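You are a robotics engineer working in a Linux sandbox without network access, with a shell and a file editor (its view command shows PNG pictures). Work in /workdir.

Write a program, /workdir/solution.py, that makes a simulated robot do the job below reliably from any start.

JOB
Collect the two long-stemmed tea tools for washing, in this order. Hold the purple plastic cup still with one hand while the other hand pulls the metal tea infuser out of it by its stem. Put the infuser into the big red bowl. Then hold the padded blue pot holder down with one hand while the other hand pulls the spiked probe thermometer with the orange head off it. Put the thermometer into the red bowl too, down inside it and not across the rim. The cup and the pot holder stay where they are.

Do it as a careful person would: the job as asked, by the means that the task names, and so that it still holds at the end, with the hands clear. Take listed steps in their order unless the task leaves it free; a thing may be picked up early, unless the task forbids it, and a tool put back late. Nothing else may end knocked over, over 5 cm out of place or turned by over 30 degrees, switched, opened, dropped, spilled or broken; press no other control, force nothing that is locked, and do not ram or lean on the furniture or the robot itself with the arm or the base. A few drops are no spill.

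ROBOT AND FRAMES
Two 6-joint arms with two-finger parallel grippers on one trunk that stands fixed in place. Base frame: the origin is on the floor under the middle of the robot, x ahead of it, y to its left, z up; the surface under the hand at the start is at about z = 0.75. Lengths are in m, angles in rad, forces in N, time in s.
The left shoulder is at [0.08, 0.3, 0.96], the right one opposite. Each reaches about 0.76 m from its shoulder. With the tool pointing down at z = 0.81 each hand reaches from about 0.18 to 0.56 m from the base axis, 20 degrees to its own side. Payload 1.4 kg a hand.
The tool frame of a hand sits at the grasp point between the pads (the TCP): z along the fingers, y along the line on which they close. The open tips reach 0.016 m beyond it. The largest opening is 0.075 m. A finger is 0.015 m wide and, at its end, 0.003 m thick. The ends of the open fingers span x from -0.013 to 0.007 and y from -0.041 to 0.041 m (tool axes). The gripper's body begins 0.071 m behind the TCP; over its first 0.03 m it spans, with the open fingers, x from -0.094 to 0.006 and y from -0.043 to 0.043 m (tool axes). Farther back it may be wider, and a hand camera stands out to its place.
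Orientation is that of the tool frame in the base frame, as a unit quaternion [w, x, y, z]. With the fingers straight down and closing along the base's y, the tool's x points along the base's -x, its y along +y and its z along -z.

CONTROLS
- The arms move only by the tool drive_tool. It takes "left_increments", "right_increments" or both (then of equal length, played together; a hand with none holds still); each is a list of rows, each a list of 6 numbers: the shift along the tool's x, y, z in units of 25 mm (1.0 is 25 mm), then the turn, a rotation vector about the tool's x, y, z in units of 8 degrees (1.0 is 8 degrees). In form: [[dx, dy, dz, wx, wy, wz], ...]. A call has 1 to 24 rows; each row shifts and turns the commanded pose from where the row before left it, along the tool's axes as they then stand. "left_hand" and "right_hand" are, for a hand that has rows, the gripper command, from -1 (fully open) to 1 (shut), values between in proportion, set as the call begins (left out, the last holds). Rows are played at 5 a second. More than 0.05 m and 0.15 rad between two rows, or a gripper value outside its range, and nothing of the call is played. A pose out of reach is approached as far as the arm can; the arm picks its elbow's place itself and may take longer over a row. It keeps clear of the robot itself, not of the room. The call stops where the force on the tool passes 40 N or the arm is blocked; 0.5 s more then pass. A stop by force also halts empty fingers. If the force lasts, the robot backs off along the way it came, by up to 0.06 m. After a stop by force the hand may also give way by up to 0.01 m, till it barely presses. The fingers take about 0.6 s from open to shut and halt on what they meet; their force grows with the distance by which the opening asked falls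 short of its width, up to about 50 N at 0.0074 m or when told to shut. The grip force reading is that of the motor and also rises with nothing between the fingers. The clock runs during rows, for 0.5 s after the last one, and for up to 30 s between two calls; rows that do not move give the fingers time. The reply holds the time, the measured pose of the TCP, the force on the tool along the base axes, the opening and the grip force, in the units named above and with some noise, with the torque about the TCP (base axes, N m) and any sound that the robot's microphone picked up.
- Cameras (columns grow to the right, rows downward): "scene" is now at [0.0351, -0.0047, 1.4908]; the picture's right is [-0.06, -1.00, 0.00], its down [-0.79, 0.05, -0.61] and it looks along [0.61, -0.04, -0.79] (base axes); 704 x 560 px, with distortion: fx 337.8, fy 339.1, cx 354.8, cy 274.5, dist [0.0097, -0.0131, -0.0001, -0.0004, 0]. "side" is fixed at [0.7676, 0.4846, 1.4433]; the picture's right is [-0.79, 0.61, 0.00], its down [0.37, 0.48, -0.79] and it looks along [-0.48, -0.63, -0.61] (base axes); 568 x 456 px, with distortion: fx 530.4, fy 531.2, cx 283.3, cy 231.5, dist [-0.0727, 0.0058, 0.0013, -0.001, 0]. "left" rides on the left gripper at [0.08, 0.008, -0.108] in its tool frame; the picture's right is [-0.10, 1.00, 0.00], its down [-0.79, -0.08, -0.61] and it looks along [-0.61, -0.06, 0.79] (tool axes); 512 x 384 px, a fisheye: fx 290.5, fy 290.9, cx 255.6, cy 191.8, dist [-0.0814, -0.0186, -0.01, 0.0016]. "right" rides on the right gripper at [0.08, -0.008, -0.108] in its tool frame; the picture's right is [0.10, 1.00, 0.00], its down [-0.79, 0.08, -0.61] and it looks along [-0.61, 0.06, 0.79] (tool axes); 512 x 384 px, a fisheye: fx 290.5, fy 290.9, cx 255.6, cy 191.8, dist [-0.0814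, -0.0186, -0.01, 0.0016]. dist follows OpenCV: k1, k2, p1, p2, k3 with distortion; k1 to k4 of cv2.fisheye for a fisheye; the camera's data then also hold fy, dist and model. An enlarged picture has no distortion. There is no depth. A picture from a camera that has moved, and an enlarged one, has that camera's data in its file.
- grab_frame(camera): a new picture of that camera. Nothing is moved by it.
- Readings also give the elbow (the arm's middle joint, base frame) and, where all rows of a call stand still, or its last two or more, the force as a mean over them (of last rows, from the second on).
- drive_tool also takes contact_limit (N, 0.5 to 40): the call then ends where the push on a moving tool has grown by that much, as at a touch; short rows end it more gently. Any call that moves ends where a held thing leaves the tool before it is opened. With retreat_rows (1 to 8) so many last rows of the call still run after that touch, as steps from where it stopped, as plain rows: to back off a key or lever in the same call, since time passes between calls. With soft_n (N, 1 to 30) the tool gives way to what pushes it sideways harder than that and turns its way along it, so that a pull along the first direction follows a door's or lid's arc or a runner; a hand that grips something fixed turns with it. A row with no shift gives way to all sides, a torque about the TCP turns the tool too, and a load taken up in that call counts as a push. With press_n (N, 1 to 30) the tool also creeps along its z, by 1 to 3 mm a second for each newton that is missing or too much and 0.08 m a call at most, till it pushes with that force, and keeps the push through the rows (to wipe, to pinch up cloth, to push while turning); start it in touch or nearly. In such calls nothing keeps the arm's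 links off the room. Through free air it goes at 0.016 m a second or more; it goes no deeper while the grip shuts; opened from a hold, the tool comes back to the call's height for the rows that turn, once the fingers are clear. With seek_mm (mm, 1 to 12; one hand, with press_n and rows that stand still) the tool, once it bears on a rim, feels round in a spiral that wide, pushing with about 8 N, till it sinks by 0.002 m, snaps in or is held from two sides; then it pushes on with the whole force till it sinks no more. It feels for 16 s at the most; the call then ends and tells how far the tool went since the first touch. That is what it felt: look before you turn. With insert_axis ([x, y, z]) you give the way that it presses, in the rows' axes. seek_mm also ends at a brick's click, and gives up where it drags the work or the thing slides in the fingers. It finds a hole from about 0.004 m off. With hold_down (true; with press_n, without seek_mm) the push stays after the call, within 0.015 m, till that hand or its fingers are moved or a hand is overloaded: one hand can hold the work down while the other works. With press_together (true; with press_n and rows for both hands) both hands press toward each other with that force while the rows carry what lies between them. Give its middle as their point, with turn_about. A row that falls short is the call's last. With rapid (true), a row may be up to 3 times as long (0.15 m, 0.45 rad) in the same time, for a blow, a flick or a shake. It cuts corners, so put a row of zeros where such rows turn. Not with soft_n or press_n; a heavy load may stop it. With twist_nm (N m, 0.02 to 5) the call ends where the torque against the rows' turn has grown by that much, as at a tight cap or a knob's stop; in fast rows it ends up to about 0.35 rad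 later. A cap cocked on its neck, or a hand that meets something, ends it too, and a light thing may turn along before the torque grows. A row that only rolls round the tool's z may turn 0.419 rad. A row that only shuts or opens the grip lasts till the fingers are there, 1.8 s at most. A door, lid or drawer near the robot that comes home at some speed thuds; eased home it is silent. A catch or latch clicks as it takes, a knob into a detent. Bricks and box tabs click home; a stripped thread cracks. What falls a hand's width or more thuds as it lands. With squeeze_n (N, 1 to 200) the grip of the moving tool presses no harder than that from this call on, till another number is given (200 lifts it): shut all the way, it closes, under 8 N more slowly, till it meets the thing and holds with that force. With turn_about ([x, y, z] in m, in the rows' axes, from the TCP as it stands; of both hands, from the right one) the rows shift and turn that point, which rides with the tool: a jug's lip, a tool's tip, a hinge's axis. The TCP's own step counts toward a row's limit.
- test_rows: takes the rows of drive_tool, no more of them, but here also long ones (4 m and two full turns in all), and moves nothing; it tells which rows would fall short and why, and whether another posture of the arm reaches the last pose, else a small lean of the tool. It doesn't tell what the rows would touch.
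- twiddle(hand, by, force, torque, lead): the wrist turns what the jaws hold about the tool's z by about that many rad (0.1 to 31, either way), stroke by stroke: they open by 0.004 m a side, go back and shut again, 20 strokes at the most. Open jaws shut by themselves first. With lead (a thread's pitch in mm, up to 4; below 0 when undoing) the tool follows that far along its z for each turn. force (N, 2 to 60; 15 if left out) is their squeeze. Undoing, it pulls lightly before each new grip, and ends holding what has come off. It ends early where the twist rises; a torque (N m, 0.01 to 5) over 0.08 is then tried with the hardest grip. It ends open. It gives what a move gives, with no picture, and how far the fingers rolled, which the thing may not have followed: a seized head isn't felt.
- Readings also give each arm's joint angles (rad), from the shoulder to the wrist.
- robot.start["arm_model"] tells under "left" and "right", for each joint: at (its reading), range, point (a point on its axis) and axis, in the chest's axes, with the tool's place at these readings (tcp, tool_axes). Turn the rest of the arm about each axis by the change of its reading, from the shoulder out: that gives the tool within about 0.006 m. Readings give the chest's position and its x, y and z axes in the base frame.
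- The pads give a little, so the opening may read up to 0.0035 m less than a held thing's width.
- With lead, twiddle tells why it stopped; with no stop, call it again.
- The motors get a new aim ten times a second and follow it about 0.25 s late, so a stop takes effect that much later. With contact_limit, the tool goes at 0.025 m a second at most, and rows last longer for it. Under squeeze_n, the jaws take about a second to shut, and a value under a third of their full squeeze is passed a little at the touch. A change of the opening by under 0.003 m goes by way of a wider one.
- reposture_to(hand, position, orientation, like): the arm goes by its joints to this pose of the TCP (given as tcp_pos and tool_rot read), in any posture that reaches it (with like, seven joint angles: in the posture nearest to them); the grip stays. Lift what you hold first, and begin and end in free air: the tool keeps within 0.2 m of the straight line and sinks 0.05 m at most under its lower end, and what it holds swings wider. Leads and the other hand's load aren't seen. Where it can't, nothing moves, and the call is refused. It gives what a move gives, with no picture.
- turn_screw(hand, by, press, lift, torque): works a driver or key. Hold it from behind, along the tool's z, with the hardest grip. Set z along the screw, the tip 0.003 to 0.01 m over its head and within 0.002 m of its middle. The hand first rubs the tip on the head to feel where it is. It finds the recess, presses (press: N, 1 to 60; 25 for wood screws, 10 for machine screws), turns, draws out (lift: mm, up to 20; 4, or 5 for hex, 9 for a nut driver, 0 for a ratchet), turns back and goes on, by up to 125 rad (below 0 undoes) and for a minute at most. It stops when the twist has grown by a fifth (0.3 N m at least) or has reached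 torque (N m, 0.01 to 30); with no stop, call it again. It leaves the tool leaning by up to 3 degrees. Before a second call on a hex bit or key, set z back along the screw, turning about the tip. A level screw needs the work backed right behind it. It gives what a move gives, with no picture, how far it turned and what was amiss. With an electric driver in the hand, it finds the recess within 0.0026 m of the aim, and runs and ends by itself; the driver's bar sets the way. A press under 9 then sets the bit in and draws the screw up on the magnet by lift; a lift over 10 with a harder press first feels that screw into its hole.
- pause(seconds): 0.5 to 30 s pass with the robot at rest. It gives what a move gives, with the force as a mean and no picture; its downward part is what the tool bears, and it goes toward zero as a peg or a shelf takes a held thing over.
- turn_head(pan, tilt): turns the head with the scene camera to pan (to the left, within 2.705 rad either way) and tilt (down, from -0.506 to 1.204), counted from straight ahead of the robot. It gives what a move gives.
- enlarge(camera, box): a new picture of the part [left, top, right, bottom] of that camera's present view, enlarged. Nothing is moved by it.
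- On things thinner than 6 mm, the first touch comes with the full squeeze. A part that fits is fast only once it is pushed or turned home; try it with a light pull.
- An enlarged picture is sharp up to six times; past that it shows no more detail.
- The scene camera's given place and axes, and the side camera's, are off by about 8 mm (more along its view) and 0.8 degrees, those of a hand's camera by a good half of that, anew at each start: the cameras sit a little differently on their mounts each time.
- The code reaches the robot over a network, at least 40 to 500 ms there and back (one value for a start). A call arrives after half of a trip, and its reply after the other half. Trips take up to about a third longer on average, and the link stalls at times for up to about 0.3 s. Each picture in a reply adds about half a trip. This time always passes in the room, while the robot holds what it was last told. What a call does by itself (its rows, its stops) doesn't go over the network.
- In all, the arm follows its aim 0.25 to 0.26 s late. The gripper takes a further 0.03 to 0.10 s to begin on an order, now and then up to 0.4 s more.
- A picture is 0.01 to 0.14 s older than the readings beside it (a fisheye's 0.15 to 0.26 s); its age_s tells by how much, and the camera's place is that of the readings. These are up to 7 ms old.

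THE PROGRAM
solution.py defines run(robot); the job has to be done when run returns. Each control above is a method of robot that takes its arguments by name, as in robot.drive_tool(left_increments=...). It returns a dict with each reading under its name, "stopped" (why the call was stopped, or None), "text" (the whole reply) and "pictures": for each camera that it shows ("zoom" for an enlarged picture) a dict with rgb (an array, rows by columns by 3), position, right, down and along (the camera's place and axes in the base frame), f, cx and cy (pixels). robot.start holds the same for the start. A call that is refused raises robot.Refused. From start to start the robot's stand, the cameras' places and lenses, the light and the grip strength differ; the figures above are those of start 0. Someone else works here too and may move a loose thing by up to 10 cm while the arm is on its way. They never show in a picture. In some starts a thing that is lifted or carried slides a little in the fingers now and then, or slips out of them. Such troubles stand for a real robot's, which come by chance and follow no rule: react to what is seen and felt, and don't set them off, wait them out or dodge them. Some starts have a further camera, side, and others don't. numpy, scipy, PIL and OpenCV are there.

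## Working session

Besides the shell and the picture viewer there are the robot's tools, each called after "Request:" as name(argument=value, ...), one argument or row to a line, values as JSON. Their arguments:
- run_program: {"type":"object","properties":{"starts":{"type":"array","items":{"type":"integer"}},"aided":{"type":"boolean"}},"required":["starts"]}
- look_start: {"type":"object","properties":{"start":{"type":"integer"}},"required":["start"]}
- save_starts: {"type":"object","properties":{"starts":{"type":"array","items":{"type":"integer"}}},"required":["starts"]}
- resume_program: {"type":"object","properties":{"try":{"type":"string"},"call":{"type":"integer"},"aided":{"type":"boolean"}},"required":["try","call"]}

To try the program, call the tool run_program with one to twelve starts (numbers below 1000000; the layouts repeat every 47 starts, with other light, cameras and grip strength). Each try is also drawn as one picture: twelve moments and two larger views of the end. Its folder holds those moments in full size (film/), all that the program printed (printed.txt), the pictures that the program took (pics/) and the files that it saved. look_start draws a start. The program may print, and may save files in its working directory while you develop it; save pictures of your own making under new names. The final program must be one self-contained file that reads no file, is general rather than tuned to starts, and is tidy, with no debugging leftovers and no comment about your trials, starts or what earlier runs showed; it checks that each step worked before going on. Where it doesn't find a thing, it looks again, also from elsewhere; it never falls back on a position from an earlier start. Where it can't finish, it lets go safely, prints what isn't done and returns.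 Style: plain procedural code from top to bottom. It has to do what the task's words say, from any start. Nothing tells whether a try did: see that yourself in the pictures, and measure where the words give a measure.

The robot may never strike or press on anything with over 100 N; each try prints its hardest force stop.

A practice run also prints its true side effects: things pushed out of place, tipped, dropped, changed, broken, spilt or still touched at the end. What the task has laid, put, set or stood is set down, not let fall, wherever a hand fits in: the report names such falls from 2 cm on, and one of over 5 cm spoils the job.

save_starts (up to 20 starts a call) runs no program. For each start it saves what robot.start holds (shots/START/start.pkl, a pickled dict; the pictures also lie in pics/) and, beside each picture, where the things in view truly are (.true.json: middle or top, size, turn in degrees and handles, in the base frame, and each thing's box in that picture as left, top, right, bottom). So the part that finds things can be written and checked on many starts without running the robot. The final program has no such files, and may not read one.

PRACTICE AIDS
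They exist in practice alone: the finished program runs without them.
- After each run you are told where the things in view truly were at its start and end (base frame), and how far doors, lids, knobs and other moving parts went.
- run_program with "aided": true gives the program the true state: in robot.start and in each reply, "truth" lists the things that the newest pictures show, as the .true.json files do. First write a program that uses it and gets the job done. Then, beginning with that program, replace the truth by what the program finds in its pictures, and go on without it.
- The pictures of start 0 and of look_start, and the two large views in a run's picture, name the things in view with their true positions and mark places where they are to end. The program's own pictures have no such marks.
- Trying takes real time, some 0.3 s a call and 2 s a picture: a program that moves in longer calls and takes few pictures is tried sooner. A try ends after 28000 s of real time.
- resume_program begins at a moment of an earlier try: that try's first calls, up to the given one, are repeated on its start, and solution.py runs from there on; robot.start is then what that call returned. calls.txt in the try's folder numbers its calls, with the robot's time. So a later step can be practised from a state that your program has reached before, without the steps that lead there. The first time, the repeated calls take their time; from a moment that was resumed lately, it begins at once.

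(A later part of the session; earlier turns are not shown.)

```bash
cd /workdir && cat src/4_see.py
```

```text
# ---------------------------------------------------------------- cameras

def to_pixels(picture, Q):
    """Pixels of points given in the camera's axes."""
    if picture.get('model') == 'fisheye':
        r = np.hypot(Q[:, 0], Q[:, 1]) + 1e-12
        a = np.minimum(np.arctan2(r, Q[:, 2]), 1.15)
        xy = Q[:, :2] * (a * np.polyval(np.r_[picture['dist'][::-1], 1], a * a) / r)[:, None]
    else:
        xy = Q[:, :2] / np.maximum(Q[:, 2:], 0.02)
    return xy * [picture['f'], picture.get('fy', picture['f'])] + [picture['cx'], picture['cy']]


def to_rays(picture, uv):
    xy = (np.atleast_2d(uv) - np.array([picture['cx'], picture['cy']])) / [picture['f'], picture.get('fy', picture['f'])]
    r = np.linalg.norm(xy, axis=1) + 1e-12
    a = np.arctan(r)
    if picture.get('model') == 'fisheye':
        t = np.linspace(0, 1.15, 400)
        a = np.interp(r, t * np.polyval(np.r_[picture['dist'][::-1], 1], t * t), t)
    return np.column_stack([xy * (np.sin(a) / r)[:, None], np.cos(a)])


def camera_axes(picture):
    return np.array([picture['right'], picture['down'], picture['along']], float)


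def viewpoint(picture, x=None):
    """Where the camera of a picture truly was, and its axes as rows."""
    x = S['x'] if x is None else x
    if picture['camera'] == 'scene':
        error = x[SLOT['scene']]
        return picture['position'] + error[:3], camera_axes(picture) @ turn(error[3:]).T
    eye = S['eye'][picture['camera']]
    p, R = true_chain(picture['camera'], joints(picture['camera']), x)[:2]
    return p + R @ eye['position'], eye['axes'] @ R.T


def project(picture, points):
    position, axes = viewpoint(picture)
    return to_pixels(picture, (np.atleast_2d(points) - position) @ axes.T)


def on_plane(picture, uv, z):
    position, axes = viewpoint(picture)
    rays = to_rays(picture, uv) @ axes
    return position + rays * ((z - position[2]) / np.minimum(rays[:, 2], -1e-3))[:, None]


def silhouette(picture, points):
    """Mask of the convex hull of points."""
    mask = np.zeros(picture['rgb'].shape[:2], np.uint8)
    position, axes = viewpoint(picture)
    Q = (points - position) @ axes.T
    Q = Q[Q[:, 2] > 0.35 * np.linalg.norm(Q, axis=1)]
    if len(Q) > 2:
        cv2.fillConvexPoly(mask, cv2.convexHull(to_pixels(picture, Q).round().astype(np.int32)), 1)
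    return mask


def skin(spheres):
    directions = np.vstack([np.eye(3), -np.eye(3), lathe([(0.82, -0.57), (0.82, 0.57)], 6)])
    return (spheres[:, None, :3] + spheres[:, None, 3:] * directions).reshape(-1, 3)


def grown(mask, pixels):
    return cv2.dilate(mask, cv2.getStructuringElement(cv2.MORPH_ELLIPSE, (2 * pixels + 1,) * 2))


def hidden(picture, depth=9.0):
    """Mask of what the arms cover up to some distance from the camera, and of the picture's border."""
    mask, position = np.ones(picture['rgb'].shape[:2], np.uint8), viewpoint(picture)[0]
    mask[1:-1, 1:-1] = 0
    for hand in OTHER:
        groups = parts(hand, joints(hand), S['now'][hand + '_gripper_width'])
        own = hand == picture['camera']
        for spheres in groups[:3] + groups[8:] if own else groups:
            near = own | (np.linalg.norm(spheres[:, :3] - position, axis=1) - spheres[:, 3] < depth)
            mask |= silhouette(picture, skin(spheres[near] + [0, 0, 0, 0 if own else 0.008]))
    if picture.get('model') == 'fisheye':
        v, u = np.indices(mask.shape)
        mask[np.hypot(u - picture['cx'], v - picture['cy']) > 0.93 * picture['f']] = 1
    return grown(mask, 2)


def colour_masks(g):
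    a, b = g[..., 0] - g[..., 1], g[..., 2] - g[..., 1]
    masks = {'purple': (a > 0.1) & (b > 0.04) & (b + 0.6 * a > 0.33), 'red': a > 0.65, 'blue': (a < -0.1) & (b > 0.22)}
    masks = {k: cv2.morphologyEx(m.astype(np.uint8), cv2.MORPH_OPEN, np.ones((3, 3), np.uint8)) for k, m in masks.items()}
    step = cv2.morphologyEx(np.dstack([a, b]), cv2.MORPH_GRADIENT, np.ones((5, 5), np.uint8))
    return dict(masks, edge=np.linalg.norm(step, axis=2) > 0.16)


def blobs(mask):
    n, labels, stats, _ = cv2.connectedComponentsWithStats(mask)
    return [(labels == k).astype(np.uint8) for k in np.argsort(-stats[:, 4]) if k > 0 and stats[k, 4] > 40]


def prepared(picture, camera):
    g = np.log(cv2.GaussianBlur(picture['rgb'].astype(np.float32), (0, 0), 0.9) + 6)
    return dict(picture, camera=camera, log=g, colours=colour_masks(g))


def take(robot, camera, box=None):
    reply = robot.grab_frame(camera=camera) if box is None else robot.enlarge(camera=camera, box=box)
    return prepared(reply['pictures'][camera if box is None else 'zoom'], camera)


def find_eye(hand, picture):
    """The camera's place in the tool frame, from where the edges of the open fingers lie in its picture."""
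    p, R = read_pose(hand)
    position, axes = (picture['position'] - p) @ R, camera_axes(picture) @ R
    corners = np.array([[0.0072, 0.0392, 0.0161], [0.0097, 0.043, -0.0146], [0.0098, 0.0579, -0.0514],
                        [-0.0038, 0.0372, 0.0155], [-0.0464, 0.0392, -0.033]])
    edges = [(corners[a] * [1, s, 1], corners[b] * [1, s, 1], n) for s in (1, -1)
             for a, b, n in ((0, 1, 12), (1, 2, 16), (0, 3, 5), (3, 4, 18))]
    points = np.vstack([a + np.outer((np.arange(n) + 0.5) / n, b - a) for a, b, n in edges])
    ahead = points + np.vstack([np.tile(0.001 * unit(b - a), (n, 1)) for a, b, n in edges])
    along = to_pixels(picture, (ahead - position) @ axes.T) - to_pixels(picture, (points - position) @ axes.T)
    along /= np.linalg.norm(along, axis=1)[:, None]
    g = cv2.GaussianBlur(np.log(picture['rgb'].astype(np.float32) + 12), (0, 0), 1.2)
    g = np.dstack([g.mean(2), 3 * (g[..., 0] - g[..., 1]), 2 * (g[..., 1] - g[..., 2])])
    slopes = cv2.Sobel(g, cv2.CV_32F, 1, 0), cv2.Sobel(g, cv2.CV_32F, 0, 1)
    for step, n in ((0.0012, 14), (0.0003, 6)):
        trials = position + (np.indices((2 * n + 1,) * 3).reshape(3, -1).T - n) * step
        uv = to_pixels(picture, (points - trials[:, None]).reshape(-1, 3) @ axes.T).reshape(len(trials), -1, 2)
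        gx, gy = [cv2.remap(s, uv.astype(np.float32), None, cv2.INTER_LINEAR) for s in slopes]
        across = np.linalg.norm(gx * along[:, 1:] - gy * along[:, :1], axis=2)
        position = trials[np.sqrt(across).mean(1).argmax()]
    return {'position': position, 'axes': axes}


# ---------------------------------------------------------------- the estimate

def shape_at(name, x=None):
    values = (S['x'] if x is None else x)[SLOT[name]]
    return SHAPE[name] @ turn([0, 0, values[3]]).T + values[:3]


def beyond(rays, points):
    """By what angle each ray passes outside the silhouette of a convex set of points."""
    w = unit(rays.mean(0))
    e = unit(np.cross(w, [0.8, 0.5, 0.1]))
    flat = points @ np.array([e, np.cross(w, e)]).T / np.maximum(points @ w, 1e-3)[:, None]
    hull = points[cv2.convexHull(flat.astype(np.float32), returnPoints=False)[:, 0]]
    normals = np.cross(hull, np.roll(hull, -1, 0))
    normals *= (-np.sign(normals @ points.mean(0)) / (np.linalg.norm(normals, axis=1) + 1e-15))[:, None]
    return (rays @ normals.T).max(1)


def farthest(picture, name):
    """About how far from the camera a thing's outline lies at most."""
    return np.percentile(np.linalg.norm(shape_at(name) - viewpoint(picture)[0], axis=1), 60 if name == 'cup' else 100)


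def outlines(picture, names):
    """For each thing, rays along the free outline of the blobs that lie about where it is expected."""
    expected = {name: silhouette(picture, shape_at(name)) for name in names}
    found = {}
    for name in names:
        covered = hidden(picture, farthest(picture, name))
        near, mask = grown(expected[name], 36), np.zeros_like(covered)
        rivals = [m for other, m in expected.items() if other != name and COLOUR[other] == COLOUR[name]]
        for blob in blobs(picture['colours'][COLOUR[name]]):
            if (blob & near).sum() > 0.5 * blob.sum() and all((blob & m).sum() <= (blob & expected[name]).sum() for m in rivals):
                mask |= blob
        if mask.sum() <= max(100, 0.15 * (expected[name] > covered).sum()):
            continue
        if name == 'head' and (unit(viewpoint(picture)[0] - place(name)[0])[2] < 0.42
                               or (expected[name] & covered).sum() > 0.6 * expected[name].sum()):
            continue
        uv = np.vstack(cv2.findContours(mask, cv2.RETR_EXTERNAL, cv2.CHAIN_APPROX_NONE)[0])[:, 0]
        rays = to_rays(picture, uv)
        usable = picture['colours']['edge'] > covered
        if name != 'head':
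            usable &= grown(picture['colours']['purple' if name == 'bowl' else 'red'], 4) == 0
        for rival in rivals:
            if (mask & rival).sum() > 0.2 * rival.sum():
                usable &= grown(rival, 8) == 0
        keep = (beyond(rays, rays) * picture['f'] > -2.5) & usable[uv[:, 1], uv[:, 0]]
        if keep.sum() > 50:
            found[name] = rays[keep][::1 + keep.sum() // 60]
    return found


def loosened(P, name, amount):
    """The covariance after a thing may have been moved, or an arm may have bent otherwise, by some amount."""
    P = P.copy()
    spread = ARM_DRIFT if name in OTHER else np.array([0.03, 0.03, 0.003, 0.3])
    P[SLOT[name], SLOT[name]] += np.diag(amount * spread) ** 2
    return P


def reset(name, values, spread):
    """Forgets what was known of a part of the estimate."""
    where = np.arange(len(S['x']))[name if isinstance(name, slice) else SLOT[name]]
    S['x'][where], S['P'][where, :], S['P'][:, where] = values, 0, 0
    S['P'][where, where] = np.square(spread)


def fit(picture, seen, P):
    """The estimate that best fits both the outlines and what was known: its cost, values, covariance and misfits."""
    position = viewpoint(picture)[0]
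    sigma = np.concatenate([np.full(len(rays), np.hypot(0.7 / picture['f'], ROUGH[name] / np.linalg.norm(place(name)[0] - position)))
                            for name, rays in seen.items()])
    share = np.concatenate([np.full(len(rays), 12 / len(rays)) for rays in seen.values()])
    free = np.concatenate([np.arange(len(P))[SLOT[name]] for name in [picture['camera'], *seen]])

    def misfit(x):
        position, axes = viewpoint(picture, x)
        return (np.concatenate([beyond(rays, (shape_at(name, x) - position) @ axes.T) for name, rays in seen.items()])
                + 0.8 / picture['f']) / sigma

    x, known = S['x'].copy(), np.linalg.inv(P)
    for scale in (40, 20, 10, 5, 3, 2, 1.5, 1.5, 1.5):
        r, J = misfit(x), np.zeros((len(sigma), len(x)))
        for k in free:
            J[:, k] = (misfit(x + 1e-4 * np.eye(len(x))[k]) - r) / 1e-4
        weight = share / (1 + (r / scale) ** 2) / max(1, scale / 5)
        H = known + J.T @ (J * weight[:, None])
        x += np.linalg.solve(H, known @ (S['x'] - x) - J.T @ (weight * r))
    r = misfit(x)
    cost = (x - S['x']) @ known @ (x - S['x']) + 2.25 * share @ np.log1p(r * r / 2.25)
    pieces = np.split(np.abs(r), np.cumsum([len(rays) for rays in seen.values()])[:-1])
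    return cost, x, np.linalg.inv(H), {name: np.median(piece) for name, piece in zip(seen, pieces)}


def absorb(picture, names, needed=()):
    """Refines the estimate with a picture, allowing that things were moved; returns the things that it showed."""
    hand = picture['camera']
    if hand in OTHER:
        reset(slice(SLOT[hand].stop - 6, SLOT[hand].stop), 0, ARM_SPREAD[-6:])
        S['P'] = loosened(S['P'], hand, 0.2 + 0.8 * min(1, np.linalg.norm(joints(hand) - S['looked'][hand])))
        S['looked'][hand] = joints(hand)
    seen = outlines(picture, names)
    while seen and set(needed) <= set(seen):
        P = S['P']
        for name in seen:
            P = loosened(P, name, 0.02)
        best = fit(picture, seen, P)
        for _ in range(2):
            if best[0] < 16 + 8 * len(seen):
                break
            trials = [(fit(picture, seen, loosened(P, name, 1)), name) for name in seen]
            result, name = min(trials, key=lambda trial: trial[0][0])
            if result[0] > best[0] - 14:
                break
            best, P = result, loosened(P, name, 1)
        worst = max(best[3], key=best[3].get)
        if best[3][worst] < 2:
            S['x'], S['P'] = best[1:3]
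            break
        del seen[worst]
    update_lying()
    return list(seen)


def update_lying():
    for name, spheres in S['laid'].items():
        S['lying'][name] = moved(spheres, place('bowl')[0], np.eye(3))
    if S['infuser'] == 'cup':
        S['lying']['infuser'] = moved(INFUSER, place('cup')[0] + 0.004 * UP, turn([0, -np.pi / 2, 0]))
    if S['thermometer'] == 'out':
        S['lying']['thermometer'] = moved(THERMOMETER, place('head')[0] + 0.0085 * UP, place('head')[1])


def things():
    return ['cup', 'bowl', 'pad'] + ['head'] * (S['thermometer'] == 'out')


def known_things():
    return [name for name in things() if name in S['found']]


def layout():
    return np.array([place(name)[0] for name in things()])


def in_place(picture, name):
    """Whether a thing's colour fills most of the place where it is expected and stops near its outline."""
    expected, colour = silhouette(picture, shape_at(name)), picture['colours'][COLOUR[name]]
    free = hidden(picture, farthest(picture, name)) == 0
    if name == 'head':
        free &= grown(silhouette(picture, shape_at('bowl')), 8) <= expected
    inside, around = (expected > 0) & free, (grown(expected, 30) > grown(expected, 12)) & free
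    return colour[inside].sum() > 0.6 * inside.sum() and colour[around].sum() <= 0.15 * around.sum()


def look(robot, hand, target):
    """Takes in what a hand's camera sees. It is Trouble if the target is not there or things have been moved."""
    before, picture = layout(), take(robot, hand)
    seen = absorb(picture, [name for name in things() if name != 'pad'], [target] if target else [])
    if target and target not in seen and not in_place(picture, target):
        raise Trouble('the %s is not where it was' % target)
    if np.linalg.norm(layout() - before, axis=1).max() > 0.028:
        raise Trouble('things have been moved')


# ---------------------------------------------------------------- finding things

def colours_along(picture, start, headings, span, aside=0.0):
    """For each heading from a point, the log colours over a span of distances, on that line or beside it."""
    along = np.array([level(heading) for heading in headings])[:, None]
    P = start + along * np.linspace(*span, 20)[:, None] + aside * np.cross(UP, along)
    uv = project(picture, P.reshape(-1, 3)).astype(np.float32).reshape(len(P), -1, 2)
    return cv2.remap(picture['log'], uv, None, cv2.INTER_LINEAR, borderMode=cv2.BORDER_REPLICATE)


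def stripe(picture, start, headings, span, aside):
    """For each heading from a point, how much the line over a span of distances differs from both its sides."""
    middle, one, two = [colours_along(picture, start, headings, span, side) for side in (0, aside, -aside)]
    return np.median(np.minimum(np.linalg.norm(middle - one, axis=2), np.linalg.norm(middle - two, axis=2)), axis=1)


def dark_spots(picture):
    """Pixels of dark spots of about the size of the infuser's knob, the darkest first."""
    scale = picture['f'] / np.linalg.norm(viewpoint(picture)[0] - place('pad')[0])
    disc = cv2.getStructuringElement(cv2.MORPH_ELLIPSE, (int(0.03 * scale) | 1,) * 2)
    dark = cv2.morphologyEx(cv2.GaussianBlur(picture['log'].max(2), (0, 0), 0.003 * scale), cv2.MORPH_BLACKHAT, disc)
    v, u = np.nonzero((dark == cv2.dilate(dark, disc)) & (dark > 0.3) & (hidden(picture) == 0))
    return np.column_stack([u, v])[np.argsort(-dark[v, u])]


def knob_over_cup(picture):
    knob = place('cup')[0] + KNOB * UP
    return any(np.linalg.norm(on_plane(picture, uv, knob[2]) - knob) < 0.02 for uv in dark_spots(picture))


def infuser_signs(picture, knob, headings):
    """For each heading, how clearly there are a dark round knob, a thin brighter stem and a broad grey basket."""
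    black = colours_along(picture, knob, [0], (0, 0)).max(2).mean()
    around = colours_along(picture, knob, headings, (0.016, 0.02)).max(2).mean(1)
    stem = colours_along(picture, knob + 0.003 * UP, headings, (0.016, 0.075)).max(2)
    basket = colours_along(picture, knob + 0.012 * UP, headings, (0.092, 0.124))
    return np.array([np.full(len(headings), np.percentile(around, 5) - black),
                     np.median(stem, axis=1) - black,
                     stripe(picture, knob + 0.003 * UP, headings, (0.016, 0.075), 0.007),
                     stripe(picture, knob + 0.012 * UP, headings, (0.092, 0.124), 0.034),
                     1.2 - 2 * np.median(np.ptp(basket, axis=2), axis=1)])


def spot_infuser(picture):
    """Looks for the infuser lying on the table, and notes where."""
    headings, best = np.arange(0, 360, 2), (0.25, None, None)
    for uv in dark_spots(picture)[:60]:
        knob = on_plane(picture, uv, surface(on_plane(picture, uv, TABLE + 0.012)[0]) + 0.01)[0]
        if 0.25 < knob[0] < 0.85 and abs(knob[1]) < 0.55:
            fits = infuser_signs(picture, knob, headings).min(0)
            if fits.max() > best[0]:
                best = fits.max(), knob, headings[fits.argmax()]
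    print('spot_infuser', best)
    if best[1] is not None:
        R = turn([0, 0, np.radians(best[2] + 180)]) @ turn([0, 0.085, 0])
        S['lying']['infuser'] = moved(INFUSER, best[1] - KNOB * R[:, 0], R)
    return best[1] is not None


def filling(picture):
    """The area within the bowl's rim that is not red."""
    opening = silhouette(picture, place('bowl')[0] + lathe([(0.096, BOWL[-1, 1])])) > 0
    return np.pi * 0.096 ** 2 * (1 - picture['colours']['red'][opening].sum() / max(1, opening.sum()))


def spot(picture, name):
    """Looks over the table for a thing by colour and size, and puts the estimate there. The head is orange, with a probe."""
    height, smallest, largest = {'cup': (0.05, 0.002, 0.016), 'bowl': (0.07, 0.012, 0.08), 'pad': (0.01, 0.005, 0.05),
                                 'head': (0.008, 0.0007, 0.0045)}[name]
    taken = hidden(picture)
    if name == 'head' and 'bowl' in S['found']:
        taken |= silhouette(picture, shape_at('bowl'))
    for blob in blobs(picture['colours'][COLOUR[name]]):
        P = on_plane(picture, cv2.convexHull(cv2.findNonZero(blob))[:, 0], FOOT[name] + height)[:, :2].astype(np.float32)
        centre, sides, angle = cv2.minAreaRect(P)
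        if (not (smallest < cv2.contourArea(P) < largest and 0.15 < centre[0] < 1 and abs(centre[1]) < 0.7)
                or (grown(blob, 3) & taken).sum() > 0.1 * blob.sum()):
            continue
        foot = np.r_[centre, FOOT[name]]
        if name == 'head':
            foot[2] = surface(foot)
            headings = [angle + 90 * (sides[0] < sides[1]) + back + off for back in (0, 180) for off in range(-8, 9)]
            probe = stripe(picture, foot + height * UP, headings, (0.045, 0.13), 0.006)
            _, green, blue = np.median(picture['log'][blob > 0], axis=0)
            if probe.max() < 0.15 or blue > green - 0.13:
                continue
            angle = headings[probe.argmax()]
        reset(name, [*foot, np.radians(angle)], [0.04, 0.04, 0.002, 0.2])
        S['found'].add(name)
        return True
    return False


def table_picture(robot):
    """An enlarged picture of the part of the table that the arms reach."""
    overview = S['overview']
    uv = project(overview, np.array([[x, y, TABLE] for x in (0.27, 0.88) for y in (-0.42, 0.42)]))
    size = np.array(overview['rgb'].shape[1::-1]) - 1
    return take(robot, 'scene', [int(v) for v in np.r_[np.clip(uv.min(0), 0, size), np.clip(uv.max(0), 0, size)]])


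def survey(robot):
    """Takes in what the head camera sees of the table; returns the picture and the things that it showed."""
    picture = table_picture(robot)
    seen = absorb(picture, known_things())
    seen += [name for name in known_things() if name not in seen and in_place(picture, name)]
    if [name for name in things() if name not in seen and spot(picture, name)]:
        seen += absorb(picture, known_things())
    return picture, seen


def face(robot, pan):
    note(robot.turn_head(pan=pan, tilt=0.92))
    reset('scene', 0, SCENE_SPREAD)
    S['overview'] = take(robot, 'scene')
    return S['overview']


def look_around(robot, finder):
    """Tries a finder on pictures from each free hand held over the table and from the turned head, until it succeeds."""
    def found_in(picture):
        absorb(picture, known_things())
        success = finder(picture)
        absorb(picture, known_things() if success else [])
        return success

    found = False
    for hand in OTHER:
        if not found and hand not in S['load']:
            travel(robot, hand, np.array([0.5, 0.2 * SIDE[hand], TABLE + 0.25]), frame(-30 * SIDE[hand], 70))
            found = found_in(take(robot, hand))
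            park(robot, hand)
    if not found:
        found = any(found_in(face(robot, pan)) for pan in (0.45, -0.45))
        face(robot, 0)
    return found


def find_things(robot):
    """Finds all that stands on the table; returns the head camera's picture of it."""
    picture, seen = survey(robot)
    for name in things():
        if name not in seen:
            if not look_around(robot, lambda view: spot(view, name)):
                raise Trouble('the %s is not to be seen' % name)
            picture, seen = survey(robot)
    return picture


def spot_tool(picture, name):
    if name == 'infuser' and knob_over_cup(picture):
        S[name] = 'cup'
    elif spot_infuser(picture) if name == 'infuser' else spot(picture, 'head'):
        S[name] = 'out'
    update_lying()
    return S[name] != 'unknown'


def find_tool(robot, name):
    """Finds a tool whose place is not known: in the bowl, in the cup or lying somewhere."""
    picture = find_things(robot)
    print('filling', round(1e4 * S['filling'], 1), round(1e4 * filling(picture), 1))
    if filling(picture) > S['filling'] + TOOLS[name]['area'] and (name == 'infuser' or not spot(picture, 'head')):
        S[name] = 'bowl'
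        return
    S['laid'].pop(name, None)
    S['lying'].pop(name, None)
    if not spot_tool(picture, name) and not look_around(robot, lambda view: spot_tool(view, name)):
        raise Trouble('the %s is not to be seen' % name)
```

```bash
cd /workdir && cat src/5_job.py; cat src/debug.py
```

```text
# ---------------------------------------------------------------- out of the cup

def cup_pose(heading, pitch, height, back=0.0):
    return place('cup')[0] + height * UP - (0.012 + back) * level(heading), frame(heading, pitch)


def stem_pose(heading, pitch, up=0.0):
    R = frame(heading, pitch)
    return place('cup')[0] + (0.004 + STEM_GRIP + up) * UP - 0.009 * R[:, 2], R


def plan_pull(near=None, settled=0):
    """How the left hand holds the cup and the right one takes the stem; so many values of an earlier plan are kept."""
    def cost(v):
        q, total = effort('left', *cup_pose(*v[:3]))
        total += effort('left', *cup_pose(*v[:3], 0.03), q, 0.003)[1] / 2
        left, holding = parts('left', q, OPEN), body('left', q, 0.066)
        gaps, q = [room(np.vstack(left[:2]), ['cup', 'infuser']), room(np.vstack(left[2:]))], None
        for up in (0, 0.04, 0.07, 0.11):
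            q, value = effort('right', *stem_pose(*v[3:], up), q, 0.08 * up)
            total += value / (3 if up else 1)
            right = parts('right', q, 0.005 if up else 0.016)
            gaps += [room(np.vstack(right[2:]), ['infuser']), gap(np.vstack(right), holding if up else np.vstack(left))]
        return total + penalty(gaps) + 4 * (v[2] - 0.05) + 0.002 * v[3]

    bounds = [(-110, -35), (12, 38), (0.05, 0.068), (0, 90), (-2, 9)]
    bounds[:settled] = [(near[k], near[k]) for k in range(settled)]
    v, value = search(cost, bounds, 300 if near is None else 100 - 15 * settled, near)
    print('plan_pull', v.round(3), round(value, 2))
    if value > 12:
        raise Trouble('both hands do not fit at the cup')
    return v


def load(hand, name):
    """Notes that a tool, which lay at a known place, now rides in a hand."""
    p, R = pose(hand)
    S['load'][hand] = moved(S['lying'].pop(name), -p @ R, R.T)
    S[name] = hand


def pull_infuser(robot):
    """The left hand waits beside the cup, the right one comes round the stem, the left holds, the right pulls."""
    for hand, opening in (('right', 0.04), ('left', OPEN)):
        heading = heading_of(place('cup')[0] - shoulder(hand))
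        open_to(robot, hand, opening)
        travel(robot, hand, place('cup')[0] + 0.23 * UP - 0.2 * level(heading), frame(heading, 50))
        look(robot, hand, 'cup')
    plan = plan_pull()
    p, R = cup_pose(*plan[:3], 0.06)
    travel(robot, 'left', p + 0.01 * UP, R)
    look(robot, 'left', 'cup')
    plan = plan_pull(plan)
    travel(robot, 'right', *stem_pose(*plan[3:], 0.055))
    look(robot, 'left', 'cup')
    S['exit']['right'] = 0.03, 0.06 * UP
    straight(robot, 'right', *stem_pose(*plan[3:], 0.016))
    look(robot, 'right', 'cup')
    plan = plan_pull(plan, 2)
    straight(robot, 'right', *stem_pose(*plan[3:]), within=0.003)
    open_to(robot, 'right', 0.016)

    S['exit']['left'] = OPEN, 0.012 * UP - 0.055 * level(plan[0])
    straight(robot, 'left', *cup_pose(*plan[:3], 0.028))
    look(robot, 'left', 'cup')
    straight(robot, 'left', *cup_pose(*plan[:3]), within=0.004)
    if not grip(robot, 'left', 9, (0.052, 0.072)):
        raise Trouble('the cup is not in the grip')
    S['P'] = loosened(S['P'], 'cup', 0.1)
    absorb(take(robot, 'right'), ['cup'])

    p, R = stem_pose(*plan_pull(plan, 3)[3:])
    for _ in range(4):
        straight(robot, 'right', p, R, within=0.004)
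        if grip(robot, 'right', TOOLS['infuser']['squeeze'], THIN['widths']):
            break
        on_knob = S['now']['right_gripper_width'] > 0.005
        p = p + 0.004 * (-UP if on_knob else R[:, 2])
        open_to(robot, 'right', 0.024)
    else:
        raise Trouble('the stem is not in the grip')
    load('right', 'infuser')
    S['exit']['right'] = None, 0.1 * UP
    p, R = pose('right')
    straight(robot, 'right', p + 0.12 * UP, R, within=0.022)
    del S['exit']['right']
    park(robot, 'left')


# ---------------------------------------------------------------- off the pot holder or the table

def pick_pose(name, hold, back, pitch, lean, up=0.0):
    """From above and across a lying tool, with the fingertips just over what it lies on."""
    origin, axes = own_frame(S['lying'][name], TOOLS[name]['shape'])
    heading, p = heading_of(axes[:, 0]) + back, origin + hold['x'] * axes[:, 0]
    R = turn(np.radians(lean) * level(heading)) @ frame(heading, pitch)
    tips = p + np.array([[x, side * hold['opening'] / 2, 0.016] for x in (-0.011, 0.007) for side in (1, -1)]) @ R.T
    return p + R[:, 2] / R[2, 2] * (max(0, lowest(S['lying'][name]) + 0.002 - tips[:, 2].min()) + up), R


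def plan_pick(name):
    """Which hand takes a lying tool, and how. A hand that has not reached into the bowl is the last choice."""
    def cost(hand, hold, back, v):
        p, R = pick_pose(name, hold, back, *v)
        q, total = effort(hand, p, R)
        groups = parts(hand, q, hold['opening'])
        q, value = effort(hand, *pick_pose(name, hold, back, *v, 0.05), q)
        gaps = [room(np.vstack(groups[:2]), [name, 'table', 'pad']), room(np.vstack(groups[2:])), room(body(hand, q), [name])]
        shallow = max(0, (origin + hold['x'] * axes[:, 0] - p) @ R[:, 2] - 0.011)
        return total + value + penalty(gaps) + 600 * shallow + 3e-4 * ((v[0] - 78) ** 2 + v[1] ** 2) + 0.002 * back

    origin, axes = own_frame(S['lying'][name], TOOLS[name]['shape'])
    best = (9, None, None)
    for rank, hold in enumerate(TOOLS[name]['holds']):
        for hand in OTHER if best[0] > 1 else ():
            for back in (0, 180):
                v, value = search(lambda v: cost(hand, hold, back, v), [(35, 115), (-45, 45)], 60)
                dislike = value + 0.3 * rank + 5 * (hand == S['too_short'])
                if value < 2.6 and dislike < best[0]:
                    best = dislike, hand, (hold, back, *v)
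    print('plan_pick', best)
    if not best[1]:
        raise Trouble('the %s lies where no hand can take it' % name)
    return best[1:]


def press_pose(u, v, heading, pitch, roll, up=0.0):
    foot, axes = place('pad')
    R = frame(heading, pitch, roll)
    corner = min((R @ [x, 0, 0.016] for x in (-0.011, 0.007)), key=lambda point: point[2])
    return foot + axes @ [u, v, PAD_TOP + up] - corner, R


def plan_press(hand, pick):
    """Where a hand presses on the pot holder, clear of the other one as that takes the thermometer."""
    def cost(v):
        q, total = effort(hand, *press_pose(*v))
        total += effort(hand, *press_pose(*v, 0.05), q)[1]
        groups = parts(hand, q, 0)
        gaps = [room(np.vstack(groups[:2]), ['pad', 'table']) - 0.006, room(np.vstack(groups[2:])) - 0.004,
                gap(lifted, np.vstack(groups)) - 0.006] + [gap(spheres, np.vstack(groups)) - 0.01 for spheres in other]
        return total + penalty(gaps) + 2e-4 * (v[3] - 85) ** 2 + 20 * (v[0] ** 2 + v[1] ** 2)

    other = [body(OTHER[hand], posture(OTHER[hand], *pick_pose('thermometer', *pick, up))[0], 0.05) for up in (0, 0.05)]
    lifted = S['lying']['thermometer'] + [0, 0, 0.04, 0]
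    radial = heading_of(place('pad')[0] - shoulder(hand))
    v, value = search(cost, [(-0.062, 0.062), (-0.062, 0.062), (radial - 60, radial + 60), (45, 90), (-140, 140)], 450)
    print('plan_press', v.round(3), round(value, 2))
    if value > 12:
        raise Trouble('both hands do not fit at the pot holder')
    return v


def hold_pad(robot, hand, pick):
    """Sets the shut fingertips on the pot holder and lets the joints' aims lead as far as a push of 5 N needs."""
    press = plan_press(hand, pick)
    open_to(robot, hand, 0)
    travel(robot, hand, *press_pose(*press, 0.07))
    before = layout()
    if 'pad' not in absorb(take(robot, hand), things()) + survey(robot)[1] or np.abs(layout() - before).max() > 0.02:
        raise Trouble('things have been moved')
    S['exit'][hand] = None, 0.05 * UP
    straight(robot, hand, *press_pose(*press, 0.008), within=0.006)
    p, R = press_pose(*press)
    q = line(hand, p, R)[-1]
    _, _, points, axes = true_chain(hand, q)
    drive(robot, hand, [q, q + np.insert(np.cross(axes, p - points) @ (-5 * UP) / STIFFNESS, 2, 0)], 0.004, free=False)
    off = pose(hand)[0] - p
    print('press', off.round(4), S['now'][hand + '_ft_force'])
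    if off[2] < -0.009 or np.linalg.norm(off) > 0.02:
        raise Trouble('the pot holder is not held down')


def from_under_rim(name):
    """How far a lying tool has to be drawn away from the bowl before it can be lifted."""
    out = (S['lying'][name][:, :3] - place('bowl')[0]) * [1, 1, 0]
    distance = np.linalg.norm(out, axis=1) - S['lying'][name][:, 3]
    return (0.12 - distance.min()) * (distance.min() < 0.102) * unit(out[distance.argmin()])


def pick_up(robot, name):
    """Takes a lying tool. If it is the thermometer on the pot holder, the other hand holds that down meanwhile."""
    hand, pick = plan_pick(name)
    hold = pick[0]
    if name == 'thermometer' and any(surface(point) == TABLE + PAD_TOP for point in S['lying'][name][:, :3]):
        hold_pad(robot, OTHER[hand], pick)
    open_to(robot, hand, hold['opening'])
    for up in (0.09, 0.035):
        travel(robot, hand, *pick_pose(name, *pick, up))
        look(robot, hand, 'head' if name == 'thermometer' else None)
    S['exit'][hand] = hold['opening'], pick_pose(name, *pick, 0.05)[0] - pick_pose(name, *pick)[0]
    straight(robot, hand, *pick_pose(name, *pick), within=0.003)
    if not grip(robot, hand, TOOLS[name]['squeeze'], hold['widths']):
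        S[name] = 'unknown'
        raise Trouble('the %s is not in the grip' % name)
    if name == 'thermometer':
        S['P'] = loosened(S['P'], 'head', 0.1)
        absorb(take(robot, hand), ['head'])
    aside, (p, R) = from_under_rim(name), pick_pose(name, *pick, 0.05)
    load(hand, name)
    del S['exit'][hand]
    if aside.any():
        straight(robot, hand, pose(hand)[0] + aside + 0.01 * UP, R)
    straight(robot, hand, p + aside, R)
    park(robot, OTHER[hand])


# ---------------------------------------------------------------- into the bowl

def resting(shape, heading, slope, aside):
    """Origin and axes of a tool that lies at a slope in the bowl, as low as it can."""
    R = turn([0, 0, np.radians(heading)]) @ turn([0, -np.radians(slope), 0])
    spheres = moved(shape, aside * R[:, 1], R)
    shifts = np.outer(np.linspace(-0.1, 0.0, 101), level(heading))
    r = np.linalg.norm(spheres[:, :2] + shifts[:, None, :2], axis=2)
    wall = np.interp(r + 0.7 * spheres[:, 3], *BOWL_INSIDE.T, right=1)
    heights = (wall + 0.8 * spheres[:, 3] - spheres[:, 2]).max(1)
    return place('bowl')[0] + aside * R[:, 1] + shifts[heights.argmin()] + heights.min() * UP, R


def carry_pose(name, origin, axes, lean):
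    """The pose of the hand that puts its tool at an origin and axes, with the fingers leaning to one side."""
    held_at, held_axes = own_frame(S['load'][S[name]], TOOLS[name]['shape'])
    along = held_axes[:, 0]
    upward = unit(along[2] * along - UP)
    R = axes @ turn([np.radians(lean), 0, 0]) @ np.array([along, np.cross(upward, along), upward])
    return origin - R @ held_at, R


def lay_pose(name, heading, slope, aside, lean, up=0.0):
    origin, axes = resting(TOOLS[name]['shape'], heading, slope, aside)
    return carry_pose(name, origin + up * UP - 0.003 * level(heading), axes, lean)


def release_opening(hand):
    return max(0.026, S['now'][hand + '_gripper_width'] + 0.015)


def plan_lay(name):
    """Which way a tool is laid in the bowl, and the cost of that. The first lies across the way the second will come."""
    def cost(v):
        q, total = effort(S[name], *lay_pose(name, *v))
        groups = parts(S[name], q, release_opening(S[name]))
        q, value = effort(S[name], *lay_pose(name, *v, 0.07), q)
        gaps = [room(np.vstack(groups[:-1])) - 0.004, room(body(S[name], q)), room(groups[-1], ['bowl', 'table'])]
        total += 0.3 * abs(level(v[0]) @ unit(place('bowl')[0] - shoulder('left'))) * (name == 'infuser')
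        return total + value + penalty(gaps) + 0.02 * (v[1] - 14) + 2e-4 * v[3] ** 2 + 500 * v[2] ** 2

    v, value = search(cost, [(-180, 180), (14, 36), (-0.015, 0.015), (-35, 35)], 360)
    print('lay', v.round(3), round(value, 2))
    return v, value


def put_down(robot, name, pose_at):
    """Lowers a held tool until it rests, lets it go and leaves; pose_at maps a height over the goal to a pose."""
    hand = S[name]
    S['exit'][hand] = None, 0.07 * UP
    lower(robot, hand, pose_at)
    S['lying'][name] = moved(S['load'].pop(hand), *pose(hand))
    S[name] = 'unknown'
    open_to(robot, hand, release_opening(hand))
    park(robot, hand)


def aside_pose(name, x, y, heading, up=0.0):
    axes = turn([0, 0, np.radians(heading)])
    height = TABLE + MAT + up - lowest(TOOLS[name]['shape'])
    return carry_pose(name, np.array([x, y, height]) - TOOLS[name]['holds'][0]['x'] * axes[:, 0], axes, 0)


def set_aside(robot, name):
    """Lays a held tool on a free part of the table, as near the middle as there is room."""
    def cost(v):
        q, total = effort(hand, *aside_pose(name, *v))
        return total + penalty([room(body(hand, q, OPEN), ['table']) - 0.015]) + 3 * abs(v[1])

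    hand = S[name]
    v = search(cost, [(0.36, 0.56), (-0.4, 0.4), (-180, 180)])[0]
    travel(robot, hand, *aside_pose(name, *v, 0.06))
    straight(robot, hand, *aside_pose(name, *v, 0.028))
    put_down(robot, name, lambda up: aside_pose(name, *v, up))


def lay_in_bowl(robot, name):
    hand, (v, value) = S[name], plan_lay(name)
    if value > 4.5:
        S['too_short'] = hand
        set_aside(robot, name)
        raise Trouble('the %s hand cannot reach into the bowl with that grip' % hand)
    travel(robot, hand, *lay_pose(name, *v, 0.11))
    look(robot, hand, 'bowl')
    S['exit'][hand] = None, 0.07 * UP
    straight(robot, hand, *lay_pose(name, *v, 0.045), step=0.012)
    look(robot, hand, 'bowl')
    straight(robot, hand, *lay_pose(name, *v, 0.028), within=0.006)
    put_down(robot, name, lambda up: lay_pose(name, *v, up))
    origin, R = resting(TOOLS[name]['shape'], v[0], 10, v[2])
    S['laid'][name] = moved(TOOLS[name]['shape'], origin - place('bowl')[0], R)


# ---------------------------------------------------------------- the job

def begin(robot):
    start = robot.start
    S.update(infuser='unknown', thermometer='out', filling=1.0, x=np.zeros(52), P=np.eye(52), found=set(),
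             joints={}, load={}, lying={}, laid={}, exit={}, slack={hand: np.zeros(7) for hand in OTHER},
             model={hand: {key: np.array(value, float) for key, value in start['arm_model'][hand].items()} for hand in OTHER},
             chest=np.array(start['chest position']), too_short=None, random=np.random.default_rng(0))
    note(start)
    S['levers'] = {hand: jacobian(p, points, axes)[:3] for hand in OTHER for p, _, points, axes in [chain(hand, joints(hand))]}
    S['eye'] = {hand: find_eye(hand, start['pictures'][hand]) for hand in OTHER}
    S['looked'] = {hand: joints(hand) for hand in OTHER}
    for hand in OTHER:
        reset(hand, 0, ARM_SPREAD)
        S['exit'][hand] = None, 0.07 * UP
    face(robot, 0)


def clear_hands(robot):
    """Notes which tool has slipped out, if any, and takes both hands out of the way."""
    for name, tool in TOOLS.items():
        if S[name] in OTHER and not grip(robot, S[name], tool['squeeze'], (EMPTY, OPEN)):
            del S['load'][S[name]]
            S[name] = 'unknown'
    hands = sorted(OTHER, key=lambda hand: (hand not in S['load'], hand == 'left'))
    for hand in hands:
        back_out(robot, hand)
    if S['found']:
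        survey(robot)
    for hand in hands:
        park(robot, hand)


def collect(robot, name):
    """Brings a tool into the bowl from wherever it now is."""
    if S[name] == 'unknown':
        find_tool(robot, name)
    if S[name] != 'bowl':
        S['filling'] = filling(find_things(robot))
    if S[name] == 'cup':
        pull_infuser(robot)
    if S[name] == 'out':
        pick_up(robot, name)
    if S[name] in OTHER:
        lay_in_bowl(robot, name)
        find_tool(robot, name)
    if S[name] != 'bowl':
        raise Trouble('the %s is not in the bowl' % name)


def do_job(robot):
    clear_hands(robot)
    for name in TOOLS:
        collect(robot, name)


def let_go(robot):
    clear_hands(robot)
    for name in TOOLS:
        if S[name] in OTHER:
            set_aside(robot, name)
    for hand in OTHER:
        open_to(robot, hand, OPEN)


def keep_trying(robot, work, tries):
    for _ in range(tries):
        try:
            work(robot)
            return
        except (Trouble, robot.Refused) as trouble:
            print('Trouble:', trouble)


def run(robot):
    begin(robot)
    keep_trying(robot, do_job, 8)
    keep_trying(robot, let_go, 3)
    for name in TOOLS:
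        print('The %s is in the bowl.' % name if S[name] == 'bowl' else 'Not done: the %s is not in the bowl.' % name)


# ================= development hooks =================
import pickle as _pk, time as _time, traceback as _tb
_LOG = []; _STATES = {}; _last = [None]
import copy as _copy
def _snap():
    return _copy.deepcopy({k: v for k, v in S.items() if k not in ('now', 'overview', 'truth', 'fits') and not k.startswith('picture')})
class _Rec:
    def __init__(self, robot):
        self._r = robot; self.start = robot.start; self.Refused = robot.Refused; self.n = 0
    def __getattr__(self, name):
        f = getattr(self._r, name)
        def g(**k):
            _last[0] = _snap(); r = f(**k); self.n += 1; S['n'] = self.n
            for t in r.get('truth') or []:
                o = S.get('truth', {}).get(t['name'])
                if o and 'centre' in t and t['name'] in ('purple plastic cup', 'popcorn bowl', 'pot holder') and np.linalg.norm(np.subtract(t['centre'], o['centre'])) > 0.004: print('   [%d] TRUTH MOVED' % self.n, t['name'], o['centre'], t['centre'])
            if 'heard' in r.get('text', ''): print('   [%d]' % self.n, [l for l in r['text'].split('\n') if 'heard' in l])
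            if r.get('truth'): S['truth'] = {**S.get('truth', {}), **{t['name']: t for t in r['truth'] if 'centre' in t}}
            if r.get('stopped'): print('   [%d] STOPPED' % self.n, r['stopped'])
            _LOG.append((name, k, dict(r)))
            _STATES[self.n - 1] = _last[0]; _last[0] = None
            return r
        return g
_absorb = absorb
_fit = fit
def fit(picture, seen, P):
    r = _fit(picture, seen, P); S['fits'].append((round(r[0]), {k: round(float(v), 1) for k, v in r[3].items()})); return r
def absorb(picture, names, *a):
    S['fits'] = []; x0 = S['x'].copy(); t = _time.process_time()
    h = picture['camera']; p0 = pose(h)[0] if h != 'scene' else 0
    r = _absorb(picture, names, *a)
    d = {n: (1000 * (S['x'] - x0)[SLOT[n]][:3]).round().astype(int).tolist() for n in r}
    print('   [%s] %s' % (S.get('n'), h), 'dtcp', (1000 * (pose(h)[0] - p0)).round().tolist() if h != 'scene' else '', d, S['fits'][:1], len(S['fits']), S['fits'][-1:] if len(S['fits']) > 1 else '')
    return r
_straight = straight
def straight(robot, hand, p, R, **k):
    n0 = S.get('n')
    _straight(robot, hand, p, R, **k)
    a, b = pose(hand)
    print('   [%s-%s] straight %s' % (n0 + 1, S.get('n'), hand), p.round(3), 'err', (1000 * (a - p)).round(1), np.degrees(turn_vector(b @ R.T)).round(1), 'room %.3f gap %.3f' % (room(np.vstack(parts(hand, joints(hand), 0.03)[2:8])), gap(body('left'), body('right'))))
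def _traced(name):
    f = globals()[name]
    def g(robot, *a):
        print('STEP', name, [x for x in a if isinstance(x, str)], 'at call', S.get('n'), S['infuser'], S['thermometer'], 't', S['now']['t'])
        return f(robot, *a)
    globals()[name] = g
for _n in ('pull_infuser', 'pick_up', 'lay_in_bowl', 'set_aside', 'find_tool', 'look_around', 'clear_hands'): _traced(_n)
_grip = grip
def grip(robot, hand, *a):
    r = _grip(robot, hand, *a); print('   [%s] grip' % S.get('n'), hand, S['now'][hand + '_gripper_width'], r); return r
_drive = drive
def drive(robot, hand, route, step=0.025, free=True):
    r = _drive(robot, hand, route, step, free)
    if not free: print('   [%s] contact move' % S.get('n'), (1000 * (pose(hand)[0] - true_chain(hand, route[-1])[0])).round(1), S['now'][hand + '_ft_force'])
    return r
_call = call
_F = {}
def call(robot, **k):
    if isinstance(FAULT, dict) and not _F:
        rng = np.random.default_rng(int(1e5 * abs(np.sum(robot.start['left_tcp_pos']) + 7 * np.sum(robot.start['right_tcp_pos']))))
        _F.update({n: int(rng.integers(*FAULT[n])) for n in FAULT}); print('FAULT plan', _F)
    for name in _F:
        hand = S[name]; key = hand + '_increments'
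        if hand in OTHER and key in k and _F[name] >= 0 and np.any(k[key]):
            if _F[name] < len(k[key]):
                _call(robot, **{key: k[key][:_F[name] + 1]}); _F[name] = -1
                print('FAULT drop', name, pose(hand)[0].round(3))
                _call(robot, **{key: [[0.0] * 6] * 4, hand + '_hand': -0.3}); _call(robot, **{key: [[0.0] * 6] * 6, hand + '_hand': 1.0})
                S['now']['stopped'] = 'slipped'; return False
            _F[name] -= len(k[key])
    return _call(robot, **k)
_lay = lay_in_bowl
_count = {'infuser': 0, 'thermometer': 0}
def lay_in_bowl(robot, name):
    if isinstance(FAULT, tuple) and _count[name] < FAULT[name == 'thermometer']:
        _count[name] += 1; hand = S[name]
        rng = np.random.default_rng(int(1e5 * abs(np.sum(robot.start['left_tcp_pos']))) + _count[name] + 10 * len(name))
        want = np.array([rng.uniform(0.4, 0.62), rng.uniform(-0.15, 0.3), rng.uniform(-180, 180)])
        def cost(v):
            q, total = effort(hand, *aside_pose(name, *v))
            return total + penalty([room(body(hand, q, 0.04), ['table']) - 0.004]) + 3 * np.linalg.norm(v[:2] - want[:2]) + 0.1 * (1 - np.cos(np.radians(v[2] - want[2])))
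        v, val = search(cost, [(0.34, 0.66), (-0.4, 0.4), (-180, 180)]); print('SHUFFLE', name, v.round(3), round(val, 2))
        travel(robot, hand, *aside_pose(name, *v, 0.06))
        straight(robot, hand, *aside_pose(name, *v, 0.028))
        put_down(robot, name, lambda up: aside_pose(name, *v, up))
        if name == 'infuser' and _count[name] == 1:
            for h in OTHER:
                travel(robot, h, np.array([0.5, 0.2 * SIDE[h], TABLE + 0.25]), frame(-30 * SIDE[h], 70)); absorb(take(robot, h), known_things()); park(robot, h)
        raise Trouble('shuffled')
    return _lay(robot, name)
_pick = pick_up
def pick_up(robot, name):
    t = S.get('truth', {}).get({'infuser': 'tea infuser', 'thermometer': 'probe thermometer'}[name])
    o, a = own_frame(S['lying'][name], TOOLS[name]['shape'])
    print('LYING', name, (o + (0.07 if name == 'infuser' else 0.058) * a[:, 0]).round(3), round(heading_of(a[:, 0])), t and {k: t[k] for k in t if k not in ('name', 'box')})
    return _pick(robot, name)
_keep = keep_trying
def keep_trying(robot, work, tries):
    return _keep(robot, work, tries + (sum(FAULT) if isinstance(FAULT, tuple) and work is do_job else 0))
_run = run
def run(robot):
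    np.set_printoptions(suppress=True, linewidth=200)
    try:
        _run(_Rec(robot))
    except Exception:
        print(_tb.format_exc())
    print('cpu', _time.process_time(), 'est', {n: S['x'][SLOT[n]].round(4).tolist() for n in ('cup', 'bowl', 'pad', 'head')})
    print(' ' * 1450)
    _pk.dump((dict(robot.start), _LOG, _STATES), open('log.pkl', 'wb'))
```

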